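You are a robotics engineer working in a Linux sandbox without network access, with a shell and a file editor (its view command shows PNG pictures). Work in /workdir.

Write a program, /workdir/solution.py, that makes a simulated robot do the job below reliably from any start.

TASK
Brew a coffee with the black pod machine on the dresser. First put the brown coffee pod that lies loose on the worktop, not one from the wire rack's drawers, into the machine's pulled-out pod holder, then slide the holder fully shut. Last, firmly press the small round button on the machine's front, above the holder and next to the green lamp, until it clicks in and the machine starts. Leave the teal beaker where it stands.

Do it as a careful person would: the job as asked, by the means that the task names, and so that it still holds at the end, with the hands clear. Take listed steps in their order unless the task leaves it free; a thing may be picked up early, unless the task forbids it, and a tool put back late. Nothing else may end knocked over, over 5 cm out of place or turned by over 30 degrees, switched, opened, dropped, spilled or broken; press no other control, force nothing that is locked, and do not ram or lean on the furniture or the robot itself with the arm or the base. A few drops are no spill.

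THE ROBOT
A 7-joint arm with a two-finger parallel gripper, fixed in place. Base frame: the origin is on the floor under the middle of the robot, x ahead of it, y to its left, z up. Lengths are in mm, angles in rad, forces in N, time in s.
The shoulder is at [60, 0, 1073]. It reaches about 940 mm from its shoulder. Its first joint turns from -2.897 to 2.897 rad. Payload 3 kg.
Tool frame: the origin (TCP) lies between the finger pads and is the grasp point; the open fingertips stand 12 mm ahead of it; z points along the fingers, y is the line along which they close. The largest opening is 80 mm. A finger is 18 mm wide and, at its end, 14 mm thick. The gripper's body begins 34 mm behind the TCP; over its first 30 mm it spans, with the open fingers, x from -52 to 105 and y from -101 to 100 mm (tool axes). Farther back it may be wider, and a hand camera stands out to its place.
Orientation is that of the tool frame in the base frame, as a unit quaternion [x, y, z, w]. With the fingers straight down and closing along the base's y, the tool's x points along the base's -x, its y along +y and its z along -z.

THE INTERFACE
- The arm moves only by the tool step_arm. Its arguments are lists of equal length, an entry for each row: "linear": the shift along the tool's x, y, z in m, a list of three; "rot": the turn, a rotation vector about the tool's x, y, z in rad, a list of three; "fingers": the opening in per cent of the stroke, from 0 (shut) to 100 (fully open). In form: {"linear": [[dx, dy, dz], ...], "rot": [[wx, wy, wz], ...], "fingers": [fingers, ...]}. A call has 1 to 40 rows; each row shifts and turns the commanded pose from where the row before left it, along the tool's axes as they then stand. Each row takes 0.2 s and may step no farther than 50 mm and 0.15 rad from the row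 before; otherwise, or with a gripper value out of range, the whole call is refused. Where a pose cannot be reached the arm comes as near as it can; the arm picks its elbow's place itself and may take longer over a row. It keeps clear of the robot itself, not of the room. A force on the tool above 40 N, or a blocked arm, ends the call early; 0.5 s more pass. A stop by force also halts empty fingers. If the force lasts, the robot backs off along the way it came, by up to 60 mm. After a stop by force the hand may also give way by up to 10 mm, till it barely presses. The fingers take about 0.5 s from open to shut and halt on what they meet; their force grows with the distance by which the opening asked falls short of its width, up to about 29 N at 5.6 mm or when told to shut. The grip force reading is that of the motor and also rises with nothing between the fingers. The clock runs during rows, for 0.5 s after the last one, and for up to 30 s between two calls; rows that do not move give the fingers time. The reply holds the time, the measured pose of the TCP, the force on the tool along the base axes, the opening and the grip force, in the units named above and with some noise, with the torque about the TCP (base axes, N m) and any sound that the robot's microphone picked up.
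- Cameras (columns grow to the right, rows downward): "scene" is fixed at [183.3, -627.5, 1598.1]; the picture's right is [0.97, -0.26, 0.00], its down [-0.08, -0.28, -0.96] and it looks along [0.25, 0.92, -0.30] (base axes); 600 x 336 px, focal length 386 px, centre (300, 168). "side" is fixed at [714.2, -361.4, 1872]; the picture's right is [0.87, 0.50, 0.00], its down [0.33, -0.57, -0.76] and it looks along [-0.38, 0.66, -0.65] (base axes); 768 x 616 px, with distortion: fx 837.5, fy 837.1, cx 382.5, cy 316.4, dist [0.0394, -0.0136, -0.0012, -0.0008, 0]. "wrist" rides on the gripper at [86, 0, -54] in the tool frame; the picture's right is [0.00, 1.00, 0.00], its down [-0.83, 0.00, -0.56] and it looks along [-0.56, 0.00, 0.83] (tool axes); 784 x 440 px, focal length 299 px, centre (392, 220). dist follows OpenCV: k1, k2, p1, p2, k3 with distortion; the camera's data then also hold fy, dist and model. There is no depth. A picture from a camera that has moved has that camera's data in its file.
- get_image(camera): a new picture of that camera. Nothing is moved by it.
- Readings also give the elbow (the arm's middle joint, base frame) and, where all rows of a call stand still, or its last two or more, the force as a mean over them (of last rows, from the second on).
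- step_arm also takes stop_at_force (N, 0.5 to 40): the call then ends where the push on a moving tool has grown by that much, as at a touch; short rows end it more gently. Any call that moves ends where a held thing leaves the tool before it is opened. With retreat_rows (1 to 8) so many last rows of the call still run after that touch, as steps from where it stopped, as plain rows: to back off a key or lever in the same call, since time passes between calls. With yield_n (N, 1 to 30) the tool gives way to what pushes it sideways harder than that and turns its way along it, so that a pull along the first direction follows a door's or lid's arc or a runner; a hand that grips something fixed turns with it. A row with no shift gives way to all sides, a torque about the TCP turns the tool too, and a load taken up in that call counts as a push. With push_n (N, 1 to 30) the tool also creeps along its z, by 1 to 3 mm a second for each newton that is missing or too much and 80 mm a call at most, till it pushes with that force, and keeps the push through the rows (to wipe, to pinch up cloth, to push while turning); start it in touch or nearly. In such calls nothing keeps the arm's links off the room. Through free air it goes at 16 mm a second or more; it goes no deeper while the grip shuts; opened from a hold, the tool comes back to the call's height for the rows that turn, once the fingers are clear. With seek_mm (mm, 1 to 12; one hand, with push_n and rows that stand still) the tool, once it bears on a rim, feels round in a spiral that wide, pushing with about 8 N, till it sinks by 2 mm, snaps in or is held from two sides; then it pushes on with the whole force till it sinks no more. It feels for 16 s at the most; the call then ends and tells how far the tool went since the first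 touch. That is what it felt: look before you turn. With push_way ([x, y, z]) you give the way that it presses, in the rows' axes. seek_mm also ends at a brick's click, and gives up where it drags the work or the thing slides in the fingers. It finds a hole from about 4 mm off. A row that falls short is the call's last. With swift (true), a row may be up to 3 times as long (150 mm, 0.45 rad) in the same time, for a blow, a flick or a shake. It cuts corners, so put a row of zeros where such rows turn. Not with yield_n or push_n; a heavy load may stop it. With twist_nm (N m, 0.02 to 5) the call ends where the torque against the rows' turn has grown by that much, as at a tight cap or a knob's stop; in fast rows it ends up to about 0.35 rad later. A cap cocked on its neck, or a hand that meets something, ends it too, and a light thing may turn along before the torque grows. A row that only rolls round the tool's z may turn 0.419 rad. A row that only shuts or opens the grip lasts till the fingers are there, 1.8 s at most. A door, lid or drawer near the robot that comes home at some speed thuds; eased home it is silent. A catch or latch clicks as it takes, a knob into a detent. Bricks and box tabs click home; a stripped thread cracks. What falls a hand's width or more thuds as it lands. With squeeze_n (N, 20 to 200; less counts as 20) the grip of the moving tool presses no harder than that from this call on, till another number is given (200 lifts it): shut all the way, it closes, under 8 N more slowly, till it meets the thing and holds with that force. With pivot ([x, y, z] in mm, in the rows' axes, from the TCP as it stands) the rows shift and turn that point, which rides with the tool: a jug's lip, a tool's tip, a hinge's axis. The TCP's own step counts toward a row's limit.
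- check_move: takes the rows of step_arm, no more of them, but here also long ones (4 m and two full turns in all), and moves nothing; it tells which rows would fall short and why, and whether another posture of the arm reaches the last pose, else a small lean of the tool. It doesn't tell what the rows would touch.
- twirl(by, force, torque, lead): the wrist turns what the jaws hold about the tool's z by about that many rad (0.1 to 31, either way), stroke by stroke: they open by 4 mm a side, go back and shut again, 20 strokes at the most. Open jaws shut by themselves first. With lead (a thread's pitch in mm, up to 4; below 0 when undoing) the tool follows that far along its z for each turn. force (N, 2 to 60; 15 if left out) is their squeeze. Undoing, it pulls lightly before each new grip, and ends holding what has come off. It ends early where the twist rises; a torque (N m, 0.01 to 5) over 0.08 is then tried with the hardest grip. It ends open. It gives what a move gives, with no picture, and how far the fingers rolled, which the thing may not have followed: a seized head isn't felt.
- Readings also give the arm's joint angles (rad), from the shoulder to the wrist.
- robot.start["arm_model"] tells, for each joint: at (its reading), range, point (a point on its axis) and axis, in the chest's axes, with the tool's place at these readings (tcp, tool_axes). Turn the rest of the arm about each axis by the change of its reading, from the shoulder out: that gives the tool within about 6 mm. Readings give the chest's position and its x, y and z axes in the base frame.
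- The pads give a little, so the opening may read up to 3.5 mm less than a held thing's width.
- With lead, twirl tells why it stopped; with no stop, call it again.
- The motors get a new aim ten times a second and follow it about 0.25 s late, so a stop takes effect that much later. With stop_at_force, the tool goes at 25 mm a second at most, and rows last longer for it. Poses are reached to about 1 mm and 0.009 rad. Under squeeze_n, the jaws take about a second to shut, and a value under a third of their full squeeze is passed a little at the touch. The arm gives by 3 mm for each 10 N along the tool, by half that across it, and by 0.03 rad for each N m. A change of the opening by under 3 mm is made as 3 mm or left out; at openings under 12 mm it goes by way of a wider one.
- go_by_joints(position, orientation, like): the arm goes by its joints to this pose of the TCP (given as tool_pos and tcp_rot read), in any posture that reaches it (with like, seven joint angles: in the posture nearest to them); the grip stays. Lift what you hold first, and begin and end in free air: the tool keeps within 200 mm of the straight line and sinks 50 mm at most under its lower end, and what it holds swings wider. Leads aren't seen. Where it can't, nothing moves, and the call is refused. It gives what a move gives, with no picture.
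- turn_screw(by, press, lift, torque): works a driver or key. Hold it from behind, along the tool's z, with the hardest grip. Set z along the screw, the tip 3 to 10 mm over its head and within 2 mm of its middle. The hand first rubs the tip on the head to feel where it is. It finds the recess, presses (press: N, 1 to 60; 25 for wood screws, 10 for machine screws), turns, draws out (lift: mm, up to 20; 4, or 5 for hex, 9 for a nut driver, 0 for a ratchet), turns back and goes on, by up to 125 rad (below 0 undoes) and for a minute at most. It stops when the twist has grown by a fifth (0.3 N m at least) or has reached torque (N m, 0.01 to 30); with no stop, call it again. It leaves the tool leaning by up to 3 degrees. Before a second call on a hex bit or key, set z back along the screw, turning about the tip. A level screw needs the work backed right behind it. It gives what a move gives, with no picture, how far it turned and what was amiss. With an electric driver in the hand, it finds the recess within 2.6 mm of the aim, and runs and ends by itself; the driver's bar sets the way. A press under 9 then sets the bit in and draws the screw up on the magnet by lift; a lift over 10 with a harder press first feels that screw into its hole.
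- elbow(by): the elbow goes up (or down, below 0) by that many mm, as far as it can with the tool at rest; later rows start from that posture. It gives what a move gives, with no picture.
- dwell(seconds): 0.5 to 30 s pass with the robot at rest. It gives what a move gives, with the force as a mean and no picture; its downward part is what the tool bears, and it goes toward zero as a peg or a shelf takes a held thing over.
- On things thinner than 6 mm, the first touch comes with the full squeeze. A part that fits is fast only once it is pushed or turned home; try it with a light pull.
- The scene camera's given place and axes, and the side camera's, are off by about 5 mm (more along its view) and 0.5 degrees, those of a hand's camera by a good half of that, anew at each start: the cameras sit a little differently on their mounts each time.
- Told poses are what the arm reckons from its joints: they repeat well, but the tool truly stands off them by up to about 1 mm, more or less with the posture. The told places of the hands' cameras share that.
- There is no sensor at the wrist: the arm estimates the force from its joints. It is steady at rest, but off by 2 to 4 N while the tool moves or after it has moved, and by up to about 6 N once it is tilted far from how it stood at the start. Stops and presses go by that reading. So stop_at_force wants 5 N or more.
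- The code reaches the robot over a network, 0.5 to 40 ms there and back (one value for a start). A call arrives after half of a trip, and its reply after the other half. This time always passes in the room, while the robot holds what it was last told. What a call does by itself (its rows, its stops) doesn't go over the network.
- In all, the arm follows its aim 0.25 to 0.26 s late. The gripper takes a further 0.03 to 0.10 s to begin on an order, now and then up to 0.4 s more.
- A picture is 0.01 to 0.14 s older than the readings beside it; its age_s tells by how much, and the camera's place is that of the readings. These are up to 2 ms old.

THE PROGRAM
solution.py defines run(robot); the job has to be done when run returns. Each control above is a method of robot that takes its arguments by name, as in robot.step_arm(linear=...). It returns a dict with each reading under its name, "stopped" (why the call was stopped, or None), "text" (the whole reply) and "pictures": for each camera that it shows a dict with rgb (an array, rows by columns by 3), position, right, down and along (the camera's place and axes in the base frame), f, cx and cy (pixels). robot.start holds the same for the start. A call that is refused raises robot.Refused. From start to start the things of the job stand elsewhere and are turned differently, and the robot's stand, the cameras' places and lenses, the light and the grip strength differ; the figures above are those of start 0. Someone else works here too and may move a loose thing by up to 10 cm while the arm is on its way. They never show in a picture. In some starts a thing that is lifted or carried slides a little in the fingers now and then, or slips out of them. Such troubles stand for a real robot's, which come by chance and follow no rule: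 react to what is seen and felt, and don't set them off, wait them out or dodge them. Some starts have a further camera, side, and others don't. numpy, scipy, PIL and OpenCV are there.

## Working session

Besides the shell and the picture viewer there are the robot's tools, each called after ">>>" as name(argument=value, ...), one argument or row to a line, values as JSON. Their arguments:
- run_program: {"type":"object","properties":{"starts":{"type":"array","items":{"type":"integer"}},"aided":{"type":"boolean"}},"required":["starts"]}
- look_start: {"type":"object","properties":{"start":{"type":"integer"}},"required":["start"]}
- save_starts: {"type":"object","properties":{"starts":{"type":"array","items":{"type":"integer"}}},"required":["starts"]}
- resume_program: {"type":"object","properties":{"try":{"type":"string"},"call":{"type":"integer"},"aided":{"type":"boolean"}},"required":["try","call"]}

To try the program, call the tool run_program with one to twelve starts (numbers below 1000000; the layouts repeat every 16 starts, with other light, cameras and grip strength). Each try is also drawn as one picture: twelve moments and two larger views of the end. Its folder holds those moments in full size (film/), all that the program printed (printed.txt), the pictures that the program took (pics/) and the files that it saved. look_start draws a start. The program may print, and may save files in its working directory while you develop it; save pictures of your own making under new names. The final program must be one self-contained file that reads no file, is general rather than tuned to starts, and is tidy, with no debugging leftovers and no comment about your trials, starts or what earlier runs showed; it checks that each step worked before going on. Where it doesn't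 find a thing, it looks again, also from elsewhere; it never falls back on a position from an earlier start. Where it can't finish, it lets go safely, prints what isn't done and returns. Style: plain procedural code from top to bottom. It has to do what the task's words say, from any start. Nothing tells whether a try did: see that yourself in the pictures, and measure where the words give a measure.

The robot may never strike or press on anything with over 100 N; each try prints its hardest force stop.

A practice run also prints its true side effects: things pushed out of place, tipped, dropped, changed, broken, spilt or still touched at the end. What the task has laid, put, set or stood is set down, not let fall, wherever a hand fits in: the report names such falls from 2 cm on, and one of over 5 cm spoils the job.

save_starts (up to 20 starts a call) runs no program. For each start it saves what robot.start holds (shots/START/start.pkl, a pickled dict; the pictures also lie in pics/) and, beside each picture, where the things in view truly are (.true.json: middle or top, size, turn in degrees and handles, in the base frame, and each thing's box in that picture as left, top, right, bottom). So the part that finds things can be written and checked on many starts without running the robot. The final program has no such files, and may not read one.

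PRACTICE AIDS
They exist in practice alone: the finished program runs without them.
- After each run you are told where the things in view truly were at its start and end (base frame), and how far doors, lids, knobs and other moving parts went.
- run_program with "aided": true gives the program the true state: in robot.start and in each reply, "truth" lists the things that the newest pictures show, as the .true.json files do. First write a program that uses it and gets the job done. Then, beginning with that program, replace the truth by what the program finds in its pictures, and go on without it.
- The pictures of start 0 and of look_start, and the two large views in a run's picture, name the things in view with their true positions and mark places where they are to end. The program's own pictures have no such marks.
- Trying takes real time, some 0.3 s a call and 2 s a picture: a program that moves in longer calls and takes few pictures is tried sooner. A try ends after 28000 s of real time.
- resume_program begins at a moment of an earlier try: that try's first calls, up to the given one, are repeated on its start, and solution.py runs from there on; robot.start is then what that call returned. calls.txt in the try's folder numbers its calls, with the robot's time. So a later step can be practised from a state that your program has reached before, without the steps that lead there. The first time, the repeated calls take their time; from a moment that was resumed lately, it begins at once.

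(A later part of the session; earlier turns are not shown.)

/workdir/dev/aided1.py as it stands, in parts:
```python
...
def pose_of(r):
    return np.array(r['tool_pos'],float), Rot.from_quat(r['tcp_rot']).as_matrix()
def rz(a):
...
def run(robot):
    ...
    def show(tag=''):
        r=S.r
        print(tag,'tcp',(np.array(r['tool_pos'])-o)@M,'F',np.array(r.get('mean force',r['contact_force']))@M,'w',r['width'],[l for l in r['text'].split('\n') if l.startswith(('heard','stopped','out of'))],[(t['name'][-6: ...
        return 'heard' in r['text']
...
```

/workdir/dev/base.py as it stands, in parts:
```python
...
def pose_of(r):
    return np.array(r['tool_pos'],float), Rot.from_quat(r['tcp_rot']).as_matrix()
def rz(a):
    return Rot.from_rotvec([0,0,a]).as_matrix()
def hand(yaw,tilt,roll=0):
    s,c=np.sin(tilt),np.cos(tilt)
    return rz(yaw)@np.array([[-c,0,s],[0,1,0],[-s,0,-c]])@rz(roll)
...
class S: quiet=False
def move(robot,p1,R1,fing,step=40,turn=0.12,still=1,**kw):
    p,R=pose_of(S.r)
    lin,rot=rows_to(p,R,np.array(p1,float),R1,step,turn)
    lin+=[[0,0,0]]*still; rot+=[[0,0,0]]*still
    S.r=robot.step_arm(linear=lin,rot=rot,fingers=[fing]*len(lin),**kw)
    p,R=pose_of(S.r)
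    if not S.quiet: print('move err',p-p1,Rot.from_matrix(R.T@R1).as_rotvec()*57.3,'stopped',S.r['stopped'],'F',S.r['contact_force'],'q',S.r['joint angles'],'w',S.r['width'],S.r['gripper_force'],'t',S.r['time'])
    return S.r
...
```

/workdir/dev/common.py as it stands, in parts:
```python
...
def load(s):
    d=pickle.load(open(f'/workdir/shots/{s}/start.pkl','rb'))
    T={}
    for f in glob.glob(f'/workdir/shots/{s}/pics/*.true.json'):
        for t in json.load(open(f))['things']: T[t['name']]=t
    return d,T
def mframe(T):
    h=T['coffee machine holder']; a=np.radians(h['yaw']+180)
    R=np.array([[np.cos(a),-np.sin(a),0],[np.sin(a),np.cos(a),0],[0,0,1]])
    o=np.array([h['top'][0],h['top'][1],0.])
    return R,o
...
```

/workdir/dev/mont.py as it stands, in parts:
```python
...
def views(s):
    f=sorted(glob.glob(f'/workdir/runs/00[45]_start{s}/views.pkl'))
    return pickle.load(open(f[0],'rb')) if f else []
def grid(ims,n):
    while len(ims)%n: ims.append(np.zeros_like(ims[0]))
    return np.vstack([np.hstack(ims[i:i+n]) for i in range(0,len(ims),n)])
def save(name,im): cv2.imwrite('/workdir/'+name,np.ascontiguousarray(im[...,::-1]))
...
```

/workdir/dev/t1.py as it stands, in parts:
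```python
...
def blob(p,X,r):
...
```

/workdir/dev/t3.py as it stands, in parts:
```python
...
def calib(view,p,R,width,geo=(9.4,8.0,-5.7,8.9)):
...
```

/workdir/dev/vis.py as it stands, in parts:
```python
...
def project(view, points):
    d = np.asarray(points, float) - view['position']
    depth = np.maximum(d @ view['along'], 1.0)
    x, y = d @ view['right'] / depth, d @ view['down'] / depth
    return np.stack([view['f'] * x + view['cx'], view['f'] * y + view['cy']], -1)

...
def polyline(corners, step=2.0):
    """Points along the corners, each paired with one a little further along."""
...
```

```bash
cd /workdir && cat > dev/t4.py <<'E'
import sys; sys.path.insert(0,'/workdir/dev')
from common import *; from mont import *; from vis import *
from base import pose_of
from t3 import calib
import importlib.util,io,contextlib
with contextlib.redirect_stdout(io.StringIO()):
    from t1 import blob,tri
E=[];D=[]
for s in range(16):
    V=views(s)
    if not V: continue
    d,T=load(s); R,o=mframe(T)
    ds=np.mean([calib(v,*pose_of(r),r['width'])[0] for t,v,_,r in V if t in('far','l','r','near')],0)
    ps=[dict(v,position=v['position']+pose_of(r)[1]@ds) for t,v,_,r in V if t in('far','l','r','near')]
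    B=o+R@[39,-30,1344]
    res=[blob(p,B,9) for p in ps]
    X=tri(ps,[r[0] for r in res]); E.append((X-B)@R); D.append(ds)
    print(s,ds,(X-B)@R,[ (r[0]-r[1]).round(1).tolist() for r in res], (np.array(T['coffee button']['centre'])-o)@R)
print(np.mean(E,0),np.std(E,0),np.mean(D,0),np.std(D,0))
E
python dev/t4.py
```

```text
0 [-2.67 -1.45 -2.76] [2.69 1.16 2.89] [[0.9, 3.1], [2.2, 3.6], [0.8, 3.9], [1.9, 4.7]] [  41.01  -29.7  1344.  ]
1 [-0.99 -1.37 -0.35] [1.69 0.21 2.7 ] [[0.3, 2.8], [0.8, 3.6], [-0.1, 3.3], [0.0, 3.8]] [  41.  -30. 1344.]
2 [ 1.6  -0.95 -6.88] [2.92 1.55 2.29] [[1.8, 2.5], [2.7, 2.5], [1.0, 3.4], [1.5, 4.1]] [  42.  -30. 1344.]
3 [ 0.33 -0.73  0.27] [ 1.2  -0.43  2.76] [[-0.6, 2.8], [-0.1, 3.1], [-0.7, 3.3], [-0.3, 4.3]] [  41.  -30. 1344.]
5 [-2.23  0.71 -1.12] [ 0.29 -0.06  1.16] [[-0.2, 0.6], [-0.1, 1.7], [-0.2, 1.1], [0.2, 2.5]] [  41.01  -29.7  1344.  ]
6 [-0.61 -1.25 -5.68] [ 2.02 -0.07  2.08] [[-0.1, 2.0], [0.5, 2.8], [-0.6, 2.5], [0.5, 3.9]] [  41.01  -29.7  1344.  ]
7 [-5.09 -4.22  2.7 ] [1.44 0.71 1.9 ] [[0.7, 1.8], [1.2, 2.8], [0.5, 2.3], [1.1, 3.3]] [  41.  -30. 1344.]
8 [ 2.19  0.62 -3.66] [ 1.43 -0.67  1.6 ] [[-0.7, 1.4], [0.0, 2.3], [-0.9, 1.7], [-1.1, 3.0]] [  41.72  -30.41 1344.  ]
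9 [-4.08 -1.2  -3.51] [1.91 0.55 0.77] [[0.7, 0.5], [1.2, 1.4], [0.1, 1.3], [1.0, 2.3]] [  42.43  -29.7  1344.  ]
10 [ 0.64 -0.23 -2.74] [ 1.35 -0.02  1.57] [[0.1, 1.2], [0.5, 2.1], [-0.3, 1.9], [-0.1, 3.1]] [  41.  -30. 1344.]
11 [-1.23  0.17 -0.88] [0.67 0.73 0.66] [[0.7, 0.4], [0.8, 0.9], [0.5, 1.2], [1.2, 1.2]] [  41.01  -29.7  1344.  ]
12 [ 0.93  1.04 -1.02] [1.93 0.07 2.54] [[-0.1, 2.7], [0.5, 3.5], [-0.5, 2.7], [1.0, 4.0]] [  41.72  -30.41 1344.  ]
13 [-4.86 -0.33  0.7 ] [-0.14 -0.02  0.62] [[-0.1, -0.0], [-0.2, 0.2], [-0.1, 1.1], [0.2, 1.9]] [  41.01  -29.7  1344.  ]
14 [-4.4  -0.93  0.06] [ 1.01 -0.78  1.42] [[-1.3, 1.3], [-0.5, 1.9], [-1.0, 1.8], [-0.2, 2.3]] [  41.  -30. 1344.]
15 [-5.64 -1.03  6.17] [ 1.31 -0.6   3.58] [[-0.5, 4.0], [-0.1, 4.5], [-0.8, 4.0], [-1.6, 5.3]] [  41.  -30. 1344.]
[1.45 0.16 1.9 ] [0.79 0.65 0.86] [-1.74 -0.74 -1.25] [2.52 1.21 3.12]
```

```bash
cd /workdir && cat > dev/cache.py <<'E'
import sys; sys.path.insert(0,'/workdir/dev')
from common import *; from mont import *; from vis import *
from base import pose_of
from t3 import calib
C={}
for s in range(16):
    V=views(s)
    if s==4: V=pickle.load(open('/workdir/runs/003_start4/views.pkl','rb'))
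    d,T=load(s); R,o=mframe(T)
    ds=calib(d['pictures']['wrist'],*pose_of(d),d['width'])[0]+[1.1,0,1.25]
    if s!=4: ds=np.mean([calib(v,*pose_of(r),r['width'])[0] for t,v,_,r in V if t in('far','l','r','near')],0)+[1.75,0,1.25]
    W={}
    for e in V:
        if len(e)<4 or not isinstance(e[3],dict): print(s,len(e)); break
        t,v,tr,r=e
        if v['f']!=299: continue
        W[t]=dict(v,position=v['position']+pose_of(r)[1]@ds,truth=tr,reading=r)
    st=dict(d['pictures']); st['wrist']=dict(st['wrist'],position=st['wrist']['position']+pose_of(d)[1]@ds)
    C[s]=dict(views=W,M=R,o=o,T=T,start=st,ds=ds)
    print(s,list(W))
pickle.dump(C,open('/workdir/dev/cache.pkl','wb'))
E
python dev/cache.py | cut -c1-150
cat > dev/t5.py <<'E'
import sys; sys.path.insert(0,'/workdir/dev')
from common import *; from mont import *; from vis import *
C=pickle.load(open('/workdir/dev/cache.pkl','rb'))
def crop(c,tag,lines,ctr=(20,0,1290),half=150,k=2.5,gam=0.6):
    v=c['views'][tag]
    u0=project(v,c['o']+c['M']@ctr)
    A=np.array([[-k,0,k*(u0[0]+half)],[0,-k,k*(u0[1]+half)]])
    im=cv2.warpAffine(v['rgb'],A,(int(2*half*k),)*2,flags=cv2.INTER_CUBIC)
    im=(255*(im/255.)**gam).astype(np.uint8)
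    for L in lines:
        uv=project(v,c['o']+polyline(L,3)[:,0]@c['M'].T)@A[:,:2].T+A[:,2]
        for q in uv: cv2.circle(im,tuple(np.round(q).astype(int)),1,(0,255,0),-1)
    return im
if __name__=='__main__':
    t=np.linspace(0,2*np.pi,17)
    lines=[np.c_[39+0*t,-30+9*np.cos(t),1344+9*np.sin(t)],
     [[-41,34,1247],[-41,34,1295],[-41,-34,1295],[-41,-34,1247],[-41,34,1247]],
     [[-41,20,1276.5],[-70,20,1276.5],[-70,-20,1276.5],[-41,-20,1276.5]],
     [[-37,32,1288],[38,32,1288],[38,-32,1288],[-37,-32,1288]],
     [[44,38,1245],[44,38,1305],[44,70,1305],[44,70,1245],[44,38,1245]],
     [[44,-38,1245],[44,-38,1305],[44,-70,1305],[44,-70,1245],[44,-38,1245]]]
    c=C[int(sys.argv[1])]
    save('c1.png',grid([crop(c,t,lines) for t in('far','near','l','r')],2))
E
python dev/t5.py 5
```

```text
0 ['far', 'l', 'r', 'near', 'top', 'hover130', 'hover60', 'down', 'lift', 'front', 'over', 'in', 'shut', 'prebtn', 'end', 'end2']
1 ['far', 'l', 'r', 'near', 'top', 'hover130', 'hover60', 'down', 'lift', 'front', 'over', 'in', 'shut', 'prebtn', 'end', 'end2']
2 ['far', 'l', 'r', 'near', 'top', 'hover130', 'hover60', 'down', 'lift', 'front', 'over', 'in', 'shut', 'prebtn', 'end', 'end2']
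3 ['far', 'l', 'r', 'near', 'top', 'hover130', 'hover60', 'down', 'lift', 'front', 'over', 'in', 'shut', 'prebtn', 'end', 'end2']
4 ['wrist']
5 ['far', 'l', 'r', 'near', 'top', 'hover130', 'hover60', 'down', 'lift', 'front', 'over', 'in', 'shut', 'prebtn', 'end', 'end2']
6 ['far', 'l', 'r', 'near', 'top', 'hover130', 'hover60', 'down', 'lift', 'front', 'over', 'in', 'shut', 'prebtn', 'end', 'end2']
7 ['far', 'l', 'r', 'near', 'top', 'hover130', 'hover60', 'down', 'lift', 'front', 'over', 'in', 'shut', 'prebtn', 'end', 'end2']
8 ['far', 'l', 'r', 'near', 'top', 'hover130', 'hover60', 'down', 'lift', 'front', 'over', 'in', 'shut', 'prebtn', 'end', 'end2']
9 ['far', 'l', 'r', 'near', 'top', 'hover130', 'hover60', 'down', 'lift', 'front', 'over', 'in', 'shut', 'prebtn', 'end', 'end2']
10 ['far', 'l', 'r', 'near', 'top', 'hover130', 'hover60', 'down', 'lift', 'front', 'over', 'in', 'shut', 'prebtn', 'end', 'end2']
11 ['far', 'l', 'r', 'near', 'top', 'hover130', 'hover60', 'down', 'lift', 'front', 'over', 'in', 'shut', 'prebtn', 'end', 'end2']
12 ['far', 'l', 'r', 'near', 'top', 'hover130', 'hover60', 'down', 'lift', 'front', 'over', 'in', 'shut', 'prebtn', 'end', 'end2']
13 ['far', 'l', 'r', 'near', 'top', 'hover130', 'hover60', 'down', 'lift', 'front', 'over', 'in', 'shut', 'prebtn', 'end', 'end2']
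14 ['far', 'l', 'r', 'near', 'top', 'hover130', 'hover60', 'down', 'lift', 'front', 'over', 'in', 'shut', 'prebtn', 'end', 'end2']
15 ['far', 'l', 'r', 'near', 'top', 'hover130', 'hover60', 'down', 'lift', 'front', 'over', 'in', 'shut', 'prebtn', 'end', 'end2']
```

View /workdir/c1.png

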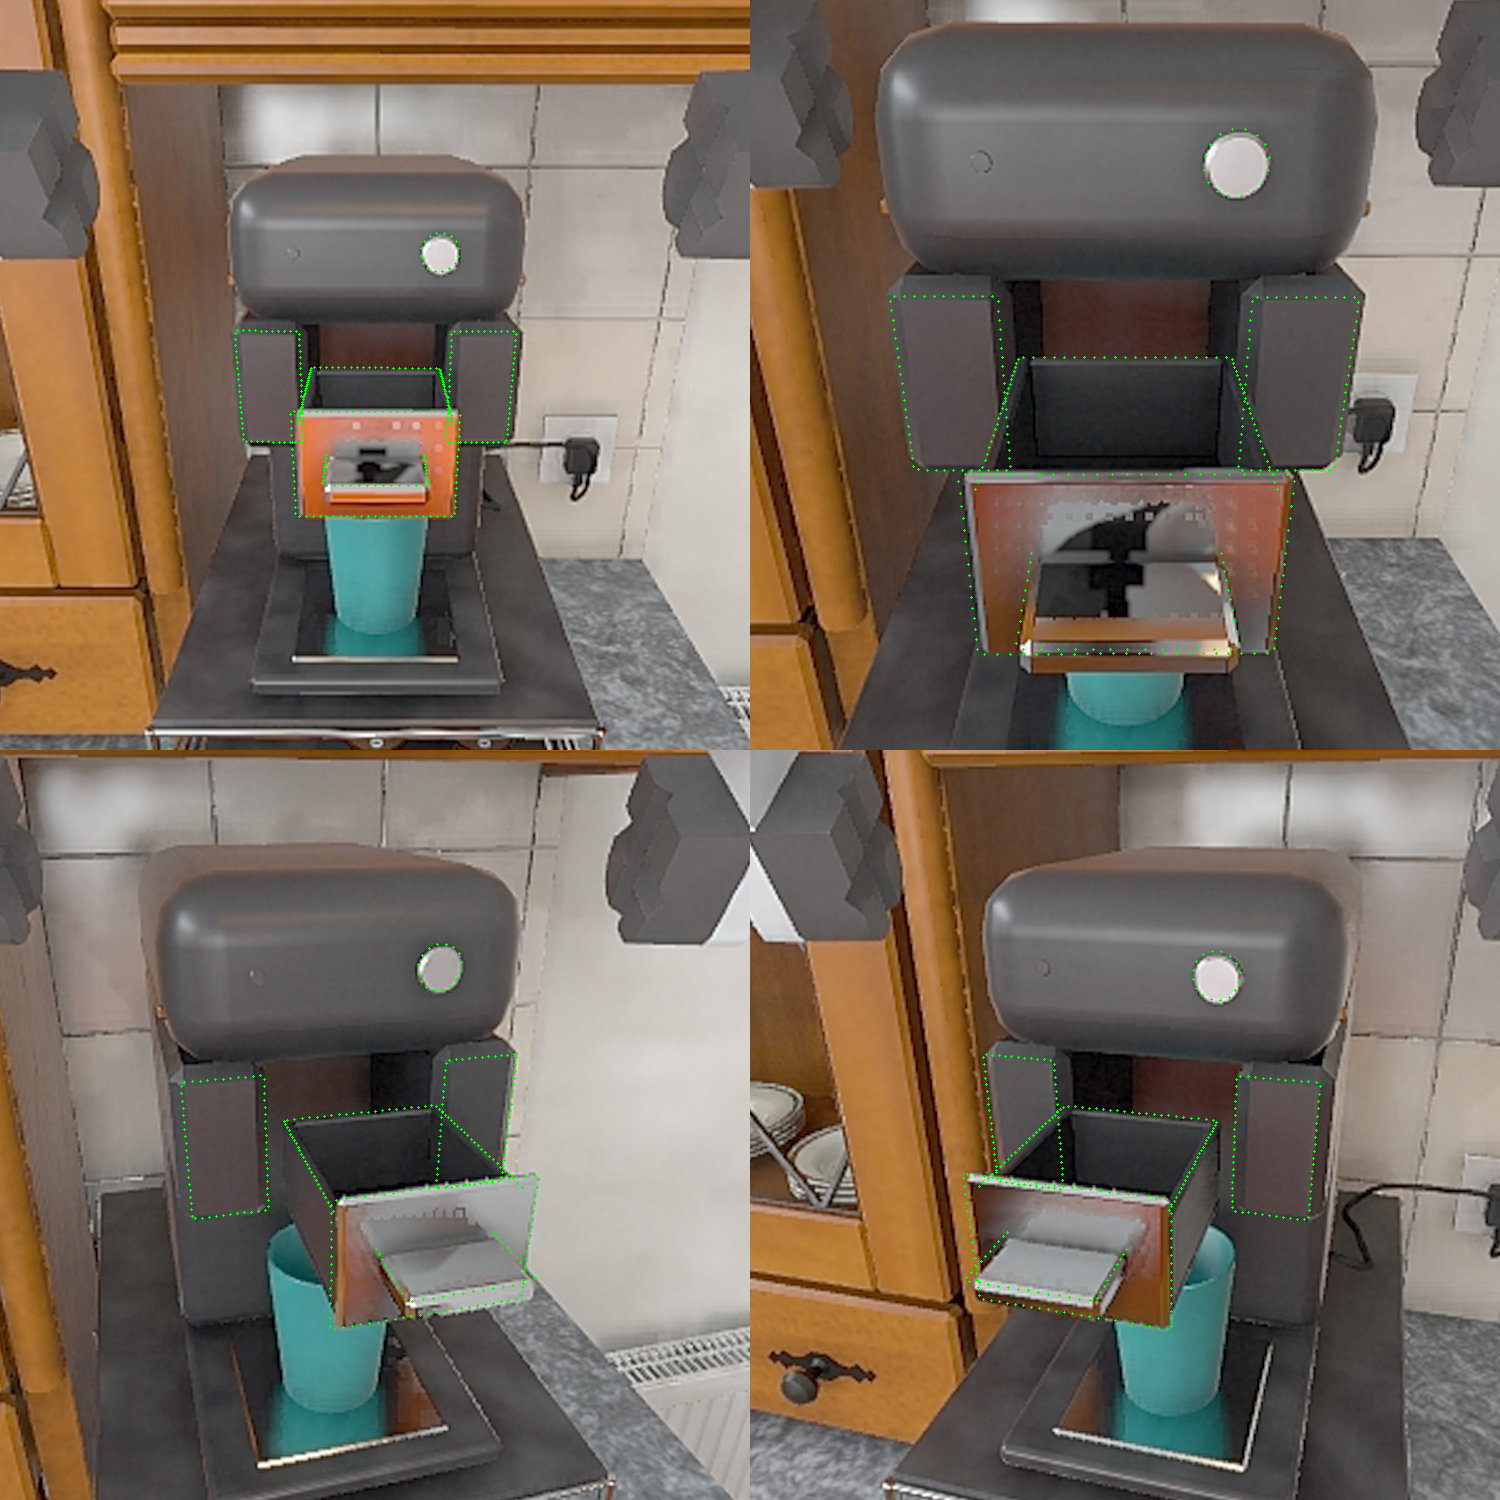

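```bash
cd /workdir && cat > dev/t6.py <<'E'
import sys; sys.path.insert(0,'/workdir/dev')
from common import *; from mont import *; from vis import *
C=pickle.load(open('/workdir/dev/cache.pkl','rb'))
def podpos(v):
    P=[t['centre'] for t in v['truth'] if t['name']=='coffee pod' and t['centre'][2]<930]
    return np.array(P[0],float) if P else None
if __name__=='__main__':
  rows=[]
  for tag in('top','hover130','hover60'):
    a=[];b=[]
    for s,c in C.items():
        if tag not in c['views']: continue
        v=c['views'][tag]; P=podpos(v)
        if P is None: im=np.zeros((100,100,3),np.uint8)
        else:
            u=project(v,P); z=(P-v['position'])@v['along']; k=100/(100*299/z)
            A=np.array([[-k,0,50+k*u[0]],[0,-k,50+k*u[1]]])
            im=cv2.warpAffine(v['rgb'],A,(100,100),flags=cv2.INTER_CUBIC)
        f=cv2.GaussianBlur(im.astype(np.float32),(0,0),0.8)
        br=(f[...,0]-f[...,2])/(f[...,0]+f[...,2]+20)
        a.append(im); b.append(np.repeat(np.clip(64+br*500,0,255)[...,None],3,2).astype(np.uint8))
    rows+=[np.hstack(a),np.hstack(b)]
  save('c1.png',np.vstack(rows))
E
python dev/t6.py
```

```text
(no output)
```

View /workdir/c1.png

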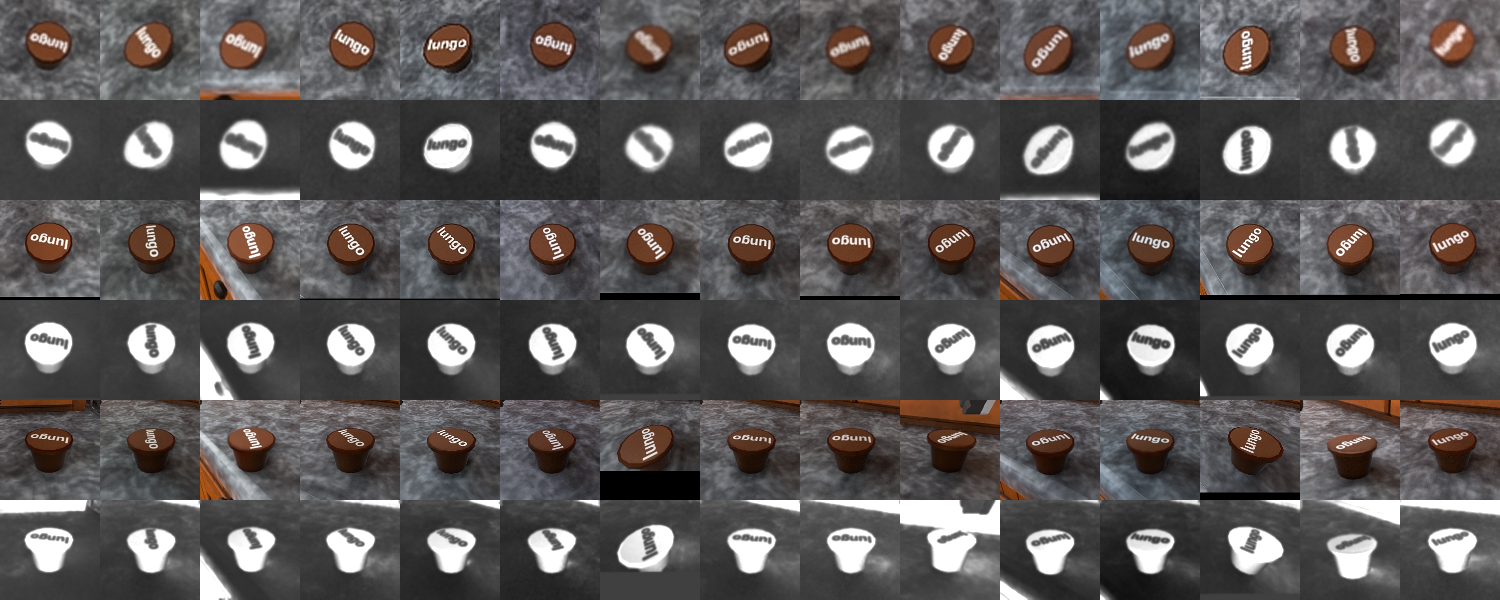

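```bash
cd /workdir && cat > dev/t7.py <<'E'
import sys; sys.path.insert(0,'/workdir/dev')
from common import *; from mont import *; from vis import *
C=pickle.load(open('/workdir/dev/cache.pkl','rb'))
rows=[]
for s in (0,3):
    a=[];b=[]
    for tag in('front','over','in','shut','end'):
        im=C[s]['views'][tag]['rgb'][::-1,::-1][10:330,236:548]
        f=cv2.GaussianBlur(im.astype(np.float32),(0,0),0.8)
        br=(f[...,0]-f[...,2])/(f[...,0]+f[...,2]+20)
        a.append(im); b.append(np.repeat(np.clip(64+br*500,0,255)[...,None],3,2).astype(np.uint8))
    rows+=[np.hstack(a),np.hstack(b)]
save('c1.png',np.vstack(rows))
for s,c in C.items():
    d,T=load(s); print(s,((np.array(d['tool_pos'])-c['o'])@c['M']).round(0),end='; ')
E
python dev/t7.py
```

```text
0 [-216.  118. 1509.]; 1 [-340.   24. 1487.]; 2 [-160. -114. 1488.]; 3 [-405.   76. 1514.]; 4 [-403.  129. 1487.]; 5 [-300.   15. 1487.]; 6 [-352.   65. 1487.]; 7 [-325.  131. 1487.]; 8 [-401. -163. 1487.]; 9 [-392.   19. 1487.]; 10 [-436.  199. 1487.]; 11 [-257.  124. 1509.]; 12 [-390.   -9. 1487.]; 13 [-396.   14. 1487.]; 14 [-140. -382. 1514.]; 15 [-412.  149. 1487.]; 
```

View /workdir/c1.png

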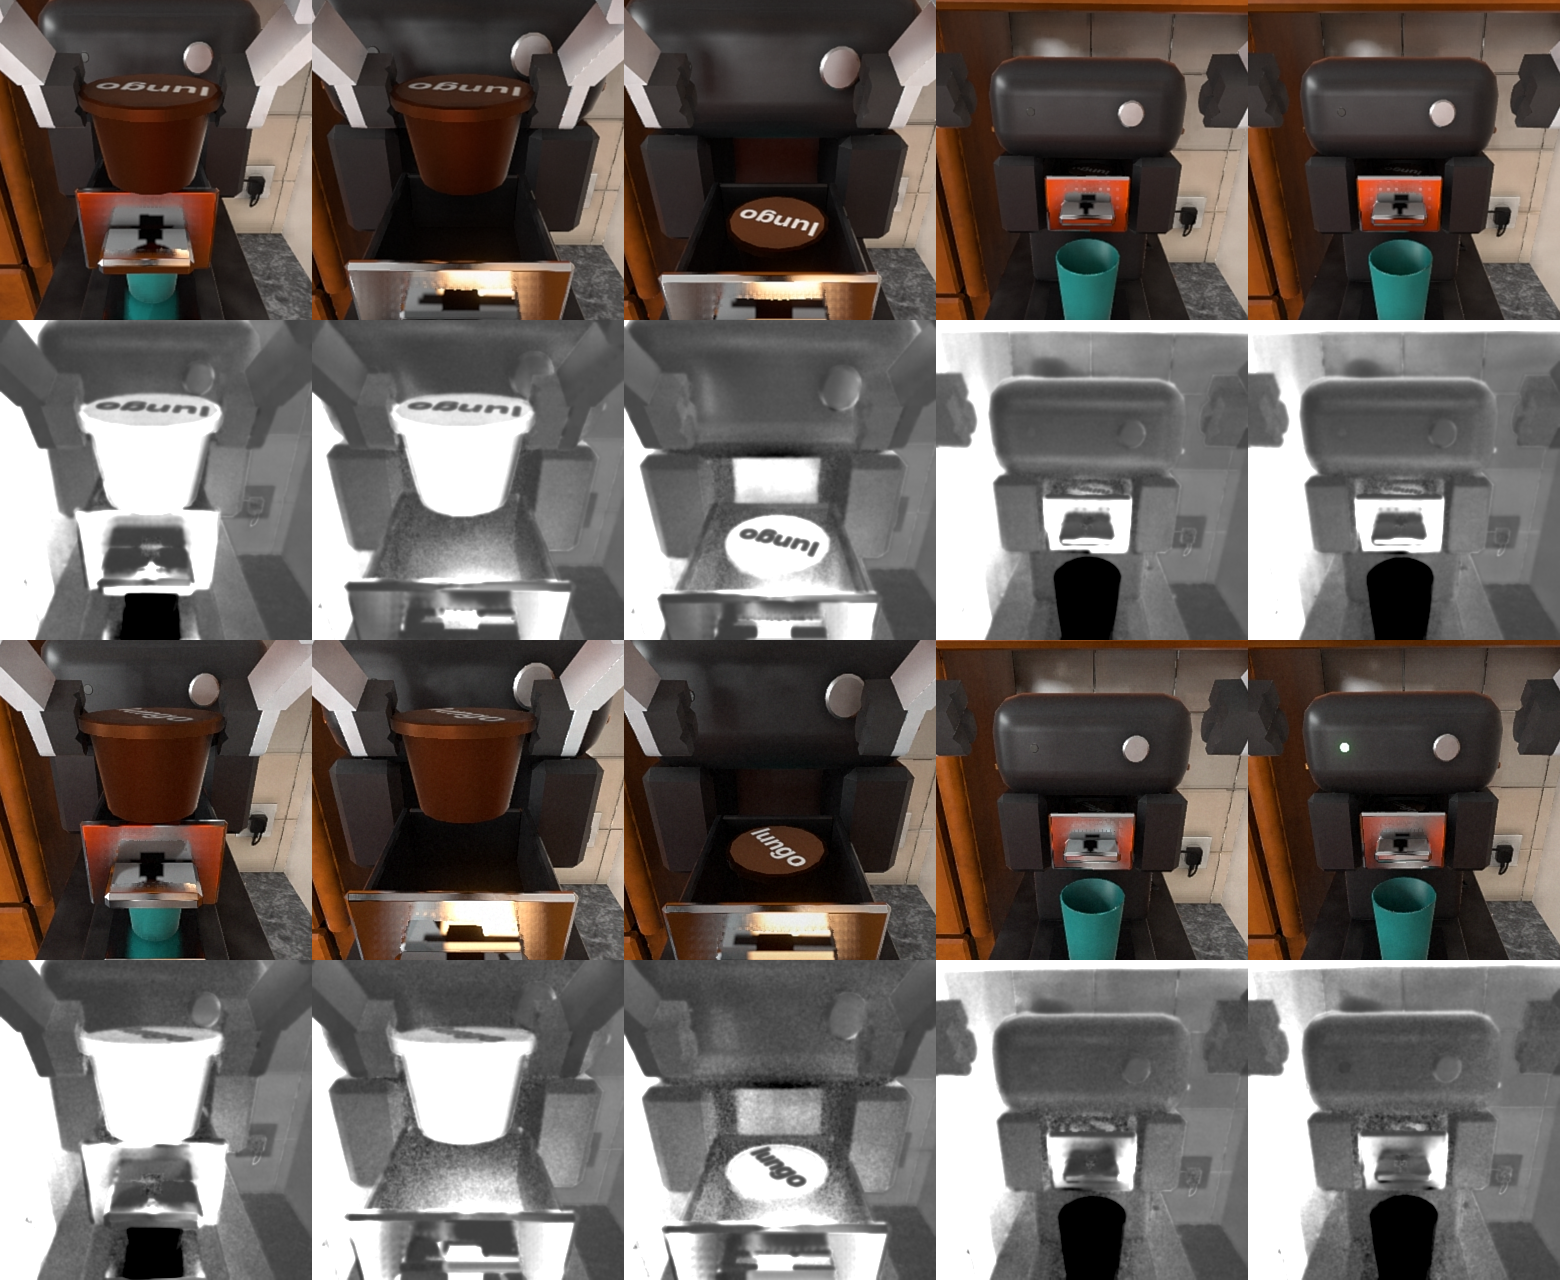

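```bash
cd /workdir && cat > dev/t8.py <<'E'
import sys; sys.path.insert(0,'/workdir/dev')
from common import *; from mont import *; from vis import *
C=pickle.load(open('/workdir/dev/cache.pkl','rb'))
for s,c in C.items():
    if 'end' not in c['views']: continue
    out=[]
    for tag in('shut','end','end2'):
        v=c['views'][tag]; u=np.round(project(v,c['o']+c['M']@[44,30,1344])).astype(int)
        w=v['rgb'][u[1]-10:u[1]+11,u[0]-10:u[0]+11].reshape(-1,3); k=np.argmax(w[:,1])
        out.append((tag,w[k].tolist(),(k//21-10,k%21-10),v['reading']['time']))
    print(s,out)
E
python dev/t8.py | sed 's/np.int64//g'; grep -h btn runs/005_start0/printed.txt | cut -c1-220; grep -h btn runs/005_start3/printed.txt | cut -c1-220; tail -3 runs/005_start0/printed.txt | cut -c1-250; ls runs/005_start0
```

```text
0 [('shut', [80, 75, 75], ((6), (10)), 44.6), ('end', [82, 76, 76], ((7), (10)), 56.6), ('end2', [76, 71, 71], ((4), (6)), 62.2)]
1 [('shut', [65, 63, 65], ((9), (10)), 45.8), ('end', [212, 232, 213], ((0), (10)), 56.4), ('end2', [204, 229, 205], ((0), (10)), 61.9)]
2 [('shut', [90, 87, 87], ((10), (8)), 44.0), ('end', [250, 255, 251], ((1), (10)), 54.9), ('end2', [188, 205, 193], ((2), (10)), 60.5)]
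3 [('shut', [79, 77, 75], ((10), (10)), 42.9), ('end', [233, 250, 235], ((-1), (10)), 53.5), ('end2', [234, 253, 238], ((-1), (10)), 59.0)]
5 [('shut', [85, 83, 83], ((-1), (9)), 45.9), ('end', [255, 255, 255], ((-2), (10)), 56.7), ('end2', [245, 255, 245], ((-4), (10)), 62.3)]
6 [('shut', [88, 85, 90], ((3), (10)), 44.3), ('end', [224, 246, 237], ((-2), (10)), 54.8), ('end2', [213, 243, 226], ((-1), (10)), 60.4)]
7 [('shut', [79, 77, 77], ((-1), (7)), 61.7), ('end', [75, 72, 74], ((9), (-9)), 80.6), ('end2', [75, 72, 73], ((10), (-4)), 86.2)]
8 [('shut', [65, 61, 58], ((-1), (10)), 46.5), ('end', [232, 242, 236], ((-4), (10)), 57.0), ('end2', [252, 255, 254], ((-3), (10)), 62.6)]
9 [('shut', [73, 69, 67], ((3), (10)), 44.8), ('end', [137, 146, 134], ((-1), (10)), 55.5), ('end2', [213, 215, 206], ((-2), (10)), 61.0)]
10 [('shut', [73, 70, 70], ((8), (10)), 63.2), ('end', [73, 71, 70], ((2), (10)), 82.2), ('end2', [76, 73, 73], ((8), (10)), 87.8)]
11 [('shut', [64, 62, 60], ((-2), (10)), 62.0), ('end', [67, 65, 64], ((-1), (10)), 80.6), ('end2', [60, 58, 56], ((-2), (10)), 86.1)]
12 [('shut', [80, 81, 86], ((6), (8)), 44.9), ('end', [191, 225, 204], ((-2), (10)), 57.0), ('end2', [230, 249, 243], ((-1), (10)), 62.6)]
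13 [('shut', [90, 89, 90], ((9), (10)), 60.2), ('end', [89, 88, 87], ((5), (9)), 77.3), ('end2', [97, 94, 95], ((-1), (9)), 82.8)]
14 [('shut', [94, 87, 84], ((1), (10)), 63.7), ('end', [93, 89, 84], ((0), (9)), 82.0), ('end2', [96, 91, 88], ((0), (10)), 87.5)]
15 [('shut', [76, 73, 74], ((9), (8)), 45.7), ('end', [245, 237, 233], ((1), (10)), 55.2), ('end2', [251, 252, 243], ((0), (10)), 60.8)]
prebtn tcp [   0.35  -30.48 1343.5 ] F [-0.57 -0.99  1.1 ] w 0.0 [] [('ee pod', [93.0, -1.0, 1271.0], 0, None), ('holder', [73.0, 1.0, 1268.0], None, 0.0), ('button', [41.0, -30.0, 1344.0], None, -0.0)]
btn tcp [  21.64  -28.99 1344.1 ] F [-0.03 -1.29  1.43] w 0.0 [] [('ee pod', [93.0, -1.0, 1271.0], 0, None), ('holder', [73.0, 1.0, 1268.0], None, 0.0), ('button', [41.0, -30.0, 1344.0], None, -0.0)]
btn tcp [  23.48  -30.55 1343.8 ] F [-1.22 -2.34  1.3 ] w 0.0 [] [('ee pod', [93.0, -1.0, 1271.0], 0, None), ('holder', [73.0, 1.0, 1268.0], None, 0.0), ('button', [41.0, -30.0, 1344.0], None, -0.0)]
btn tcp [  23.48  -30.55 1343.9 ] F [-0.88 -1.74  3.09] w 0.0 [] [('ee pod', [93.0, -1.0, 1271.0], 0, None), ('holder', [73.0, 1.0, 1268.0], None, 0.0), ('button', [41.0, -30.0, 1344.0], None, -0.0)]
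btn tcp [  24.89  -29.42 1344.  ] F [-1.59 -0.29  2.39] w 0.0 [] [('ee pod', [93.0, -1.0, 1271.0], 0, None), ('holder', [73.0, 1.0, 1268.0], None, 0.0), ('button', [42.0, -30.0, 1344.0], None, 0.2)]
btn tcp [  26.02  -30.12 1344.3 ] F [-1.05 -0.42  1.42] w 0.0 [] [('ee pod', [93.0, -1.0, 1271.0], 0, None), ('holder', [73.0, 1.0, 1268.0], None, 0.0), ('button', [43.0, -30.0, 1344.0], None, 1.6)]
btn tcp [  27.08  -30.48 1344.8 ] F [-2.48 -1.31  0.89] w 0.0 ['heard: click'] [('ee pod', [93.0, -1.0, 1271.0], 0, None), ('holder', [73.0, 1.0, 1268.0], None, 0.0), ('button', [44.0, -30.0, 1344.0], None, 2.4)]
prebtn tcp [   0.2  -30.  1343.7] F [ 1.2  1.2 -1.4] w 0.0 [] [('ee pod', [94.0, 0.0, 1271.0], 0, None), ('holder', [73.0, 0.0, 1268.0], None, 0.0), ('button', [41.0, -30.0, 1344.0], None, -0.0)]
btn tcp [  21.9  -29.6 1343.5] F [ 1.21  1.27 -1.8 ] w 0.0 [] [('ee pod', [94.0, 0.0, 1271.0], 0, None), ('holder', [73.0, 0.0, 1268.0], None, 0.0), ('button', [41.0, -30.0, 1344.0], None, -0.0)]
btn tcp [  23.2  -30.5 1344.6] F [ 0.83  0.34 -1.36] w 0.0 [] [('ee pod', [94.0, 0.0, 1271.0], 0, None), ('holder', [73.0, 0.0, 1268.0], None, 0.0), ('button', [41.0, -30.0, 1344.0], None, -0.0)]
btn tcp [  23.6  -29.8 1343.8] F [ 0.12  0.09 -0.73] w 0.0 [] [('ee pod', [94.0, 0.0, 1271.0], 0, None), ('holder', [73.0, 0.0, 1268.0], None, 0.0), ('button', [42.0, -30.0, 1344.0], None, 0.0)]
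btn tcp [  24.9  -30.4 1344. ] F [-0.41  0.72 -1.32] w 0.0 [] [('ee pod', [94.0, 0.0, 1271.0], 0, None), ('holder', [73.0, 0.0, 1268.0], None, 0.0), ('button', [43.0, -30.0, 1344.0], None, 1.2)]
btn tcp [  25.5  -30.2 1344.4] F [-1.28 -0.07 -0.84] w 0.0 ['heard: click'] [('ee pod', [94.0, 0.0, 1271.0], 0, None), ('holder', [73.0, 0.0, 1268.0], None, 0.0), ('button', [43.0, -30.0, 1344.0], None, 1.9)]
back tcp [   0.07  -29.34 1343.4 ] F [-0.21 -1.48  1.6 ] w 0.0 [] [('ee pod', [93.0, -1.0, 1271.0], 0, None), ('holder', [73.0, 1.0, 1268.0], None, 0.0), ('button', [41.0, -30.0, 1344.0], None, -0.0)]
end tcp [ -69.58   -0.71 1369.5 ] F [ 1.06 -0.78  0.1 ] w 80.0 [] [('ee pod', [93.0, -1.0, 1271.0], 0, None), ('holder', [73.0, 1.0, 1268.0], None, 0.0), ('button', [41.0, -30.0, 1344.0], None, -0.0)]
 tcp [ -69.58   -0.71 1369.6 ] F [ 0.88 -1.12  0.13] w 80.0 [] [('ee pod', [93.0, -1.0, 1271.0], 0, None), ('holder', [73.0, 1.0, 1268.0], None, 0.0), ('button', [41.0, -30.0, 1344.0], None, -0.0)]
calls.txt
film
film.png
pics
printed.txt
solution.py
views.pkl
```

```bash
cd /workdir && sed -i 's/\[44,30,1344\]/[44,40,1344]/' dev/t8.py && python dev/t8.py | sed 's/np.int64//g' | head -6; cut -c1-200 runs/005_start0/printed.txt | tail -22 | head -12; tail -22 runs/005_start0/calls.txt | cut -c1-150
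```

```text
0 [('shut', [100, 98, 96], ((4), (4)), 44.6), ('end', [91, 86, 85], ((6), (2)), 56.6), ('end2', [78, 74, 73], ((3), (4)), 62.2)]
1 [('shut', [75, 74, 72], ((2), (3)), 45.8), ('end', [246, 255, 244], ((-3), (-2)), 56.4), ('end2', [245, 252, 244], ((-3), (-2)), 61.9)]
2 [('shut', [103, 102, 100], ((3), (4)), 44.0), ('end', [255, 255, 255], ((-2), (-1)), 54.9), ('end2', [240, 252, 245], ((-1), (-1)), 60.5)]
3 [('shut', [100, 97, 94], ((3), (2)), 42.9), ('end', [252, 255, 252], ((-2), (-3)), 53.5), ('end2', [252, 255, 254], ((-2), (-3)), 59.0)]
5 [('shut', [93, 91, 92], ((2), (3)), 45.9), ('end', [255, 255, 255], ((-5), (-3)), 56.7), ('end2', [245, 255, 245], ((-4), (-4)), 62.3)]
6 [('shut', [93, 92, 92], ((0), (0)), 44.3), ('end', [234, 249, 245], ((-3), (-3)), 54.8), ('end2', [213, 243, 226], ((-1), (-4)), 60.4)]
over tcp [  -3.96    0.57 1339.9 ] F [-0.57  0.85  0.5 ] w 44.3 [] [('ee pod', [-4.0, 0.0, 1323.0], 4, None), ('holder', [-13.0, 0.0, 1268.0], None, 85.0), ('button', [41.0, -30.0, 1344.0], None, -0.0
low tcp [  -3.75    0.64 1312.3 ] F [ 0.71 -0.14  2.  ] w 44.3 [] [('ee pod', [-4.0, -1.0, 1295.0], 4, None), ('holder', [-13.0, 0.0, 1268.0], None, 85.0), ('button', [41.0, -30.0, 1344.0], None, -0.0
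touch tcp [  -3.54    0.42 1305.  ] F [ 1.77 -1.2   1.1 ] w 44.3 ["stopped in row 12: the force on the tool changed by as much as was asked; the commanded pose now lies on the row's line, as far along
open tcp [  -3.68    0.42 1305.2 ] F [ 0.18 -2.05  1.87] w 56.2 [] [('ee pod', [6.0, -1.0, 1271.0], 0, None), ('holder', [-12.0, 1.0, 1268.0], None, 84.9), ('button', [41.0, -30.0, 1344.0], None, -0.0
in tcp [  -4.1    -0.14 1345.  ] F [-0.64 -1.2   0.3 ] w 56.2 [] [('ee pod', [6.0, -1.0, 1271.0], 0, None), ('holder', [-12.0, 1.0, 1268.0], None, 84.9), ('button', [41.0, -30.0, 1344.0], None, -0.0)]
pre tcp [-100.55    0.   1275.2 ] F [-0.   -1.56  0.1 ] w 0.0 [] [('ee pod', [6.0, -1.0, 1271.0], 0, None), ('holder', [-12.0, 1.0, 1268.0], None, 84.9), ('button', [41.0, -30.0, 1344.0], None, -0.0)]
push tcp [ -49.92    0.14 1274.3 ] F [ 1.12 -1.48  0.67] w 0.0 [] [('ee pod', [39.0, -2.0, 1271.0], 0, None), ('holder', [21.0, -0.0, 1268.0], None, 51.5), ('button', [41.0, -30.0, 1344.0], None, -0.0
push tcp [  -9.69   -0.07 1275.  ] F [-1.05  0.01  1.9 ] w 0.0 [] [('ee pod', [79.0, -1.0, 1271.0], 0, None), ('holder', [61.0, -0.0, 1268.0], None, 11.5), ('button', [41.0, -30.0, 1344.0], None, -0.0
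push tcp [  -8.49   -0.28 1275.  ] F [-0.16 -0.52  1.36] w 0.0 [] [('ee pod', [81.0, -1.0, 1271.0], 0, None), ('holder', [62.0, -0.0, 1268.0], None, 10.1), ('button', [41.0, -30.0, 1344.0], None, -0.0
push tcp [  -6.01    0.21 1274.8 ] F [ 0.09 -1.08  0.41] w 0.0 [] [('ee pod', [83.0, -1.0, 1271.0], 0, None), ('holder', [65.0, -0.0, 1268.0], None, 7.6), ('button', [41.0, -30.0, 1344.0], None, -0.0)
push tcp [  -5.59   -0.07 1275.2 ] F [-0.04 -1.99  1.24] w 0.0 ['heard: click'] [('ee pod', [93.0, -1.0, 1271.0], 0, None), ('holder', [73.0, 1.0, 1268.0], None, 0.0), ('button', [41.0, -30.0, 1344.0]
shut tcp [ -70.43    0.14 1370.6 ] F [ 0.78 -1.34  0.5 ] w 80.0 [] [('ee pod', [93.0, -1.0, 1271.0], 0, None), ('holder', [73.0, 1.0, 1268.0], None, 0.0), ('button', [41.0, -30.0, 1344.0], None, -0.0)
32 32.9 s step_arm
33 35.9 s step_arm
34 38.4 s step_arm
35 39.7 s step_arm
36 41.0 s step_arm
37 42.3 s step_arm
38 43.3 s step_arm
39 44.6 s step_arm
40 44.6 s get_image
41 46.1 s step_arm
42 46.1 s get_image
43 47.5 s step_arm
44 48.8 s step_arm
45 50.1 s step_arm
46 51.4 s step_arm
47 52.7 s step_arm
48 54.0 s step_arm
49 55.0 s step_arm
50 56.6 s step_arm
51 56.6 s get_image
52 62.2 s dwell
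53 62.2 s get_image
```

```bash
cd /workdir && cp dev/base.py solution.py && cat >> solution.py <<'E'
def run(robot):
    S.r=robot.start; S.quiet=True
    a=np.radians(45); o=np.array([570,103,0.]); M=rz(a)
    def show(tag=''):
        r=S.r
        print(tag,r['time'],'tcp',(np.array(r['tool_pos'])-o)@M,'F',np.array(r.get('mean force',r['contact_force']))@M,[l[:60] for l in r['text'].split('\n') if l.startswith(('heard','stopped','out of'))],[(t['name'][-6:],((np.array(t['centre'])-o)@M)[0].round(0),t.get('now')) for t in r['truth'] if t['name'] in('pod holder','coffee button')])
    def lamp():
        v=robot.get_image(camera='wrist')['pictures']['wrist']
        d=o+M@[44,40,1344]-v['position']; z=d@v['along']; u=int(392+299*d@v['right']/z); w=int(220+299*d@v['down']/z)
        print('lamp',v['rgb'][w-15:w+15,u-15:u+15,1].max())
    H=hand(a,np.radians(55))
    for depth in (26,27,28,29,30,31):
        move(robot,o+M@[20,-30,1344],H,0)
        move(robot,o+M@[depth,-30,1344],H,0,step=2,still=3); show('in')
        move(robot,o+M@[-20,-30,1344],H,0); show('out'); lamp()
    r=robot.check_move(linear=[[0,0,0.05],[0,0,0.6]],rot=[[0,0,0]]*2,fingers=[0,0]); print({k:v for k,v in r.items() if k!='truth'})
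    r=robot.check_move(linear=[[0,0,-0.05]],rot=[[0,0,0]],fingers=[0]); print({k:v for k,v in r.items() if k!='truth'})
E
```

```text
(no output)
```

>>> resume_program(
  try="005_start0",
  call=42,
  aided=true,
)

```text
start 0: the program ran to its end; ended at 71 s after 26 calls; force stops 0; side effects: none; picture: runs/007_start0/film.png
truly, at the start (base frame, mm): coffee pod middle [401.0, 282.0, 925.0], turned 118.0 degrees; coffee machine holder top [570.0, 103.0, 1256.0], turned -135.0 degrees; pod holder middle [561.0, 94.0, 1268.0], slid to 85.0 (shut 0.0, open 85.0); coffee button middle [620.0, 111.0, 1344.0], slid to -0.0 (shut 0.0, open 3.0)
truly, at the end (base frame, mm): coffee pod middle [637.0, 168.0, 1271.0], turned 114.0 degrees; pod holder middle [621.0, 155.0, 1268.0], slid to 0.0 (shut 0.0, open 85.0); coffee button middle [621.0, 111.0, 1344.0], slid to -0.0 (shut 0.0, open 3.0); pod coffee machine middle [707.0, 240.0, 1235.0], turned -45.0 degrees; espresso beaker middle [629.0, 163.0, 1154.0], turned -135.0 degrees; coffee pod middle [608.0, 141.0, 1022.0], turned -135.0 degrees; coffee pod middle [658.0, 92.0, 1022.0], turned -135.0 degrees; mug middle [814.0, 208.0, 1536.0], turned -48.0 degrees; mug middle [718.0, 308.0, 1536.0], turned -39.0 degrees; wire pod rack middle [707.0, 240.0, 1000.0], turned -45.0 degrees; coffee water tank middle [791.0, 324.0, 1188.0], turned -45.0 degrees; mug middle [913.0, 113.0, 1536.0], turned -41.0 degrees; upper pod drawer middle [702.0, 235.0, 1011.0], slid to 0.0 (shut 0.0, open 200.0); coffee pod middle [608.0, 141.0, 939.0], turned -135.0 degrees; coffee pod middle [658.0, 92.0, 939.0], turned -135.0 degrees; coffee pod middle [559.0, 191.0, 939.0], turned -135.0 degrees
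truly, parts that move: pod holder slides from 0 (shut) to 85 (open) mm: 85 at the start, 0 to 85 on the way, 0 at the end; coffee button slides from 0 (shut) to 3 (open) mm: -0 at the start, -0 to 3 on the way, -0 at the end; upper pod drawer slides from 0 (shut) to 200 (open) mm: 0 at the start, 0 to 0 on the way, 0 at the end; tea light drawer slides from 0 (shut) to 205 (open) mm: 0 at the start, 0 to 0 on the way, 0 at the end; lower pod drawer slides from 0 (shut) to 200 (open) mm: 0 at the start, 0 to 0 on the way, 0 at the end; battery drawer slides from 0 (shut) to 394 (open) mm: 0 at the start, 0 to 0 on the way, 0 at the end; right china cupboard door turns from 0 (shut) to 100 (open) degrees: 0 at the start, 0 to 0 on the way, 0 at the end
in 49.0 tcp [  25.74  -30.97 1344.5 ] F [-2.84 -2.43  0.17] [] [('holder', np.float64(73.0), 0.0), ('button', np.float64(42.0), 1.1)]
out 50.1 tcp [ -19.73  -29.91 1344.2 ] F [-0.35 -1.63  0.6 ] [] [('holder', np.float64(73.0), 0.0), ('button', np.float64(41.0), -0.0)]
lamp 70
in 53.0 tcp [  25.95  -30.48 1344.1 ] F [-1.42 -0.9   1.25] [] [('holder', np.float64(73.0), 0.0), ('button', np.float64(42.0), 1.3)]
out 54.1 tcp [ -19.59  -29.63 1344.1 ] F [0.92 0.07 1.2 ] [] [('holder', np.float64(73.0), 0.0), ('button', np.float64(41.0), -0.0)]
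lamp 255
in 56.9 tcp [  27.29  -29.56 1344.2 ] F [-2.59 -1.23 -0.11] ['heard: click'] [('holder', np.float64(73.0), 0.0), ('button', np.float64(44.0), 2.7)]
out 58.0 tcp [ -19.45  -30.19 1343.6 ] F [-1.48 -1.91  0.2 ] [] [('holder', np.float64(73.0), 0.0), ('button', np.float64(41.0), -0.0)]
lamp 65
in 61.1 tcp [  27.86  -30.69 1344.4 ] F [-3.63 -2.88  1.35] ['heard: click'] [('holder', np.float64(73.0), 0.0), ('button', np.float64(45.0), 3.0)]
out 62.2 tcp [ -19.02  -29.34 1343.2 ] F [-1.63 -0.49  1.2 ] [] [('holder', np.float64(73.0), 0.0), ('button', np.float64(42.0), -0.0)]
lamp 251
in 65.3 tcp [  27.51  -31.18 1344.6 ] F [-6.07 -0.92  0.35] ['heard: click'] [('holder', np.float64(73.0), 0.0), ('button', np.float64(45.0), 3.0)]
out 66.4 tcp [ -17.47  -29.34 1343.5 ] F [ 0.21 -0.92 -0.5 ] [] [('holder', np.float64(73.0), 0.0), ('button', np.float64(42.0), -0.0)]
lamp 70
in 69.7 tcp [  27.93  -31.61 1345.6 ] F [-9.79 -0.96  1.64] ['heard: click'] [('holder', np.float64(73.0), 0.0), ('button', np.float64(45.0), 3.0)]
out 70.8 tcp [ -16.19  -28.64 1343.2 ] F [-1.06 -0.35  0.1 ] [] [('holder', np.float64(73.0), 0.0), ('button', np.float64(42.0), -0.0)]
lamp 255
{'stopped': None, 'text': 'would fall short: row 2 (row 2: the arm is stretched; short by 88.0 mm and 0.0 rad; no clear posture reaches the last pose from here)', 'would fall short': 'row 2 (row 2: the arm is stretched; short by 88.0 mm and 0.0 rad; no clear posture reaches the last pose from here)', 'pictures': {}}
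{'stopped': None, 'text': 'every row is in reach', 'every row is in reach': '', 'pictures': {}}
```

```bash
cd /workdir && cat > dev/t9.py <<'E'
import sys; sys.path.insert(0,'/workdir/dev')
from common import *; from mont import *; from vis import *
C=pickle.load(open('/workdir/dev/cache.pkl','rb'))
def box(a,b):
    L=[]
    for i in range(3):
        for u in(0,1):
            for w in(0,1):
                p=np.array(a,float); j,k=[x for x in range(3) if x!=i]
                p[j]=(a,b)[u][j]; p[k]=(a,b)[w][k]; q=p.copy(); q[i]=b[i]; L.append([p,q])
    return L
B=[((10,-135,-346),(385,135,-166)),((19,-75,-166),(370,75,-145)),((39,-72,-145),(370,72,124)),((175,170,-346),(420,1100,600)),((175,-300,184),(420,170,600)),((-137,-300,-346),(420,1100,-346.1))]
def draw(c,v,flip=True):
    im=v['rgb'].copy()
    for b in B:
        for L in box(*b):
            P=c['o']+(polyline(L,8)[:,0]+[0,0,1256])@c['M'].T
            P=P[(P-v['position'])@v['along']>20]
            for q in project(v,P):
                if np.abs(q).max()<2000: cv2.circle(im,tuple(np.round(q).astype(int)),0,(0,255,0),-1)
    return im[::-1,::-1]
c=C[5]
save('c1.png',grid([draw(c,c['views']['top']),draw(c,c['views']['far']),draw(C[14],C[14]['start']['wrist']),draw(C[10],C[10]['start']['wrist'])],2))
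E
python dev/t9.py
```

```text
(no output)
```

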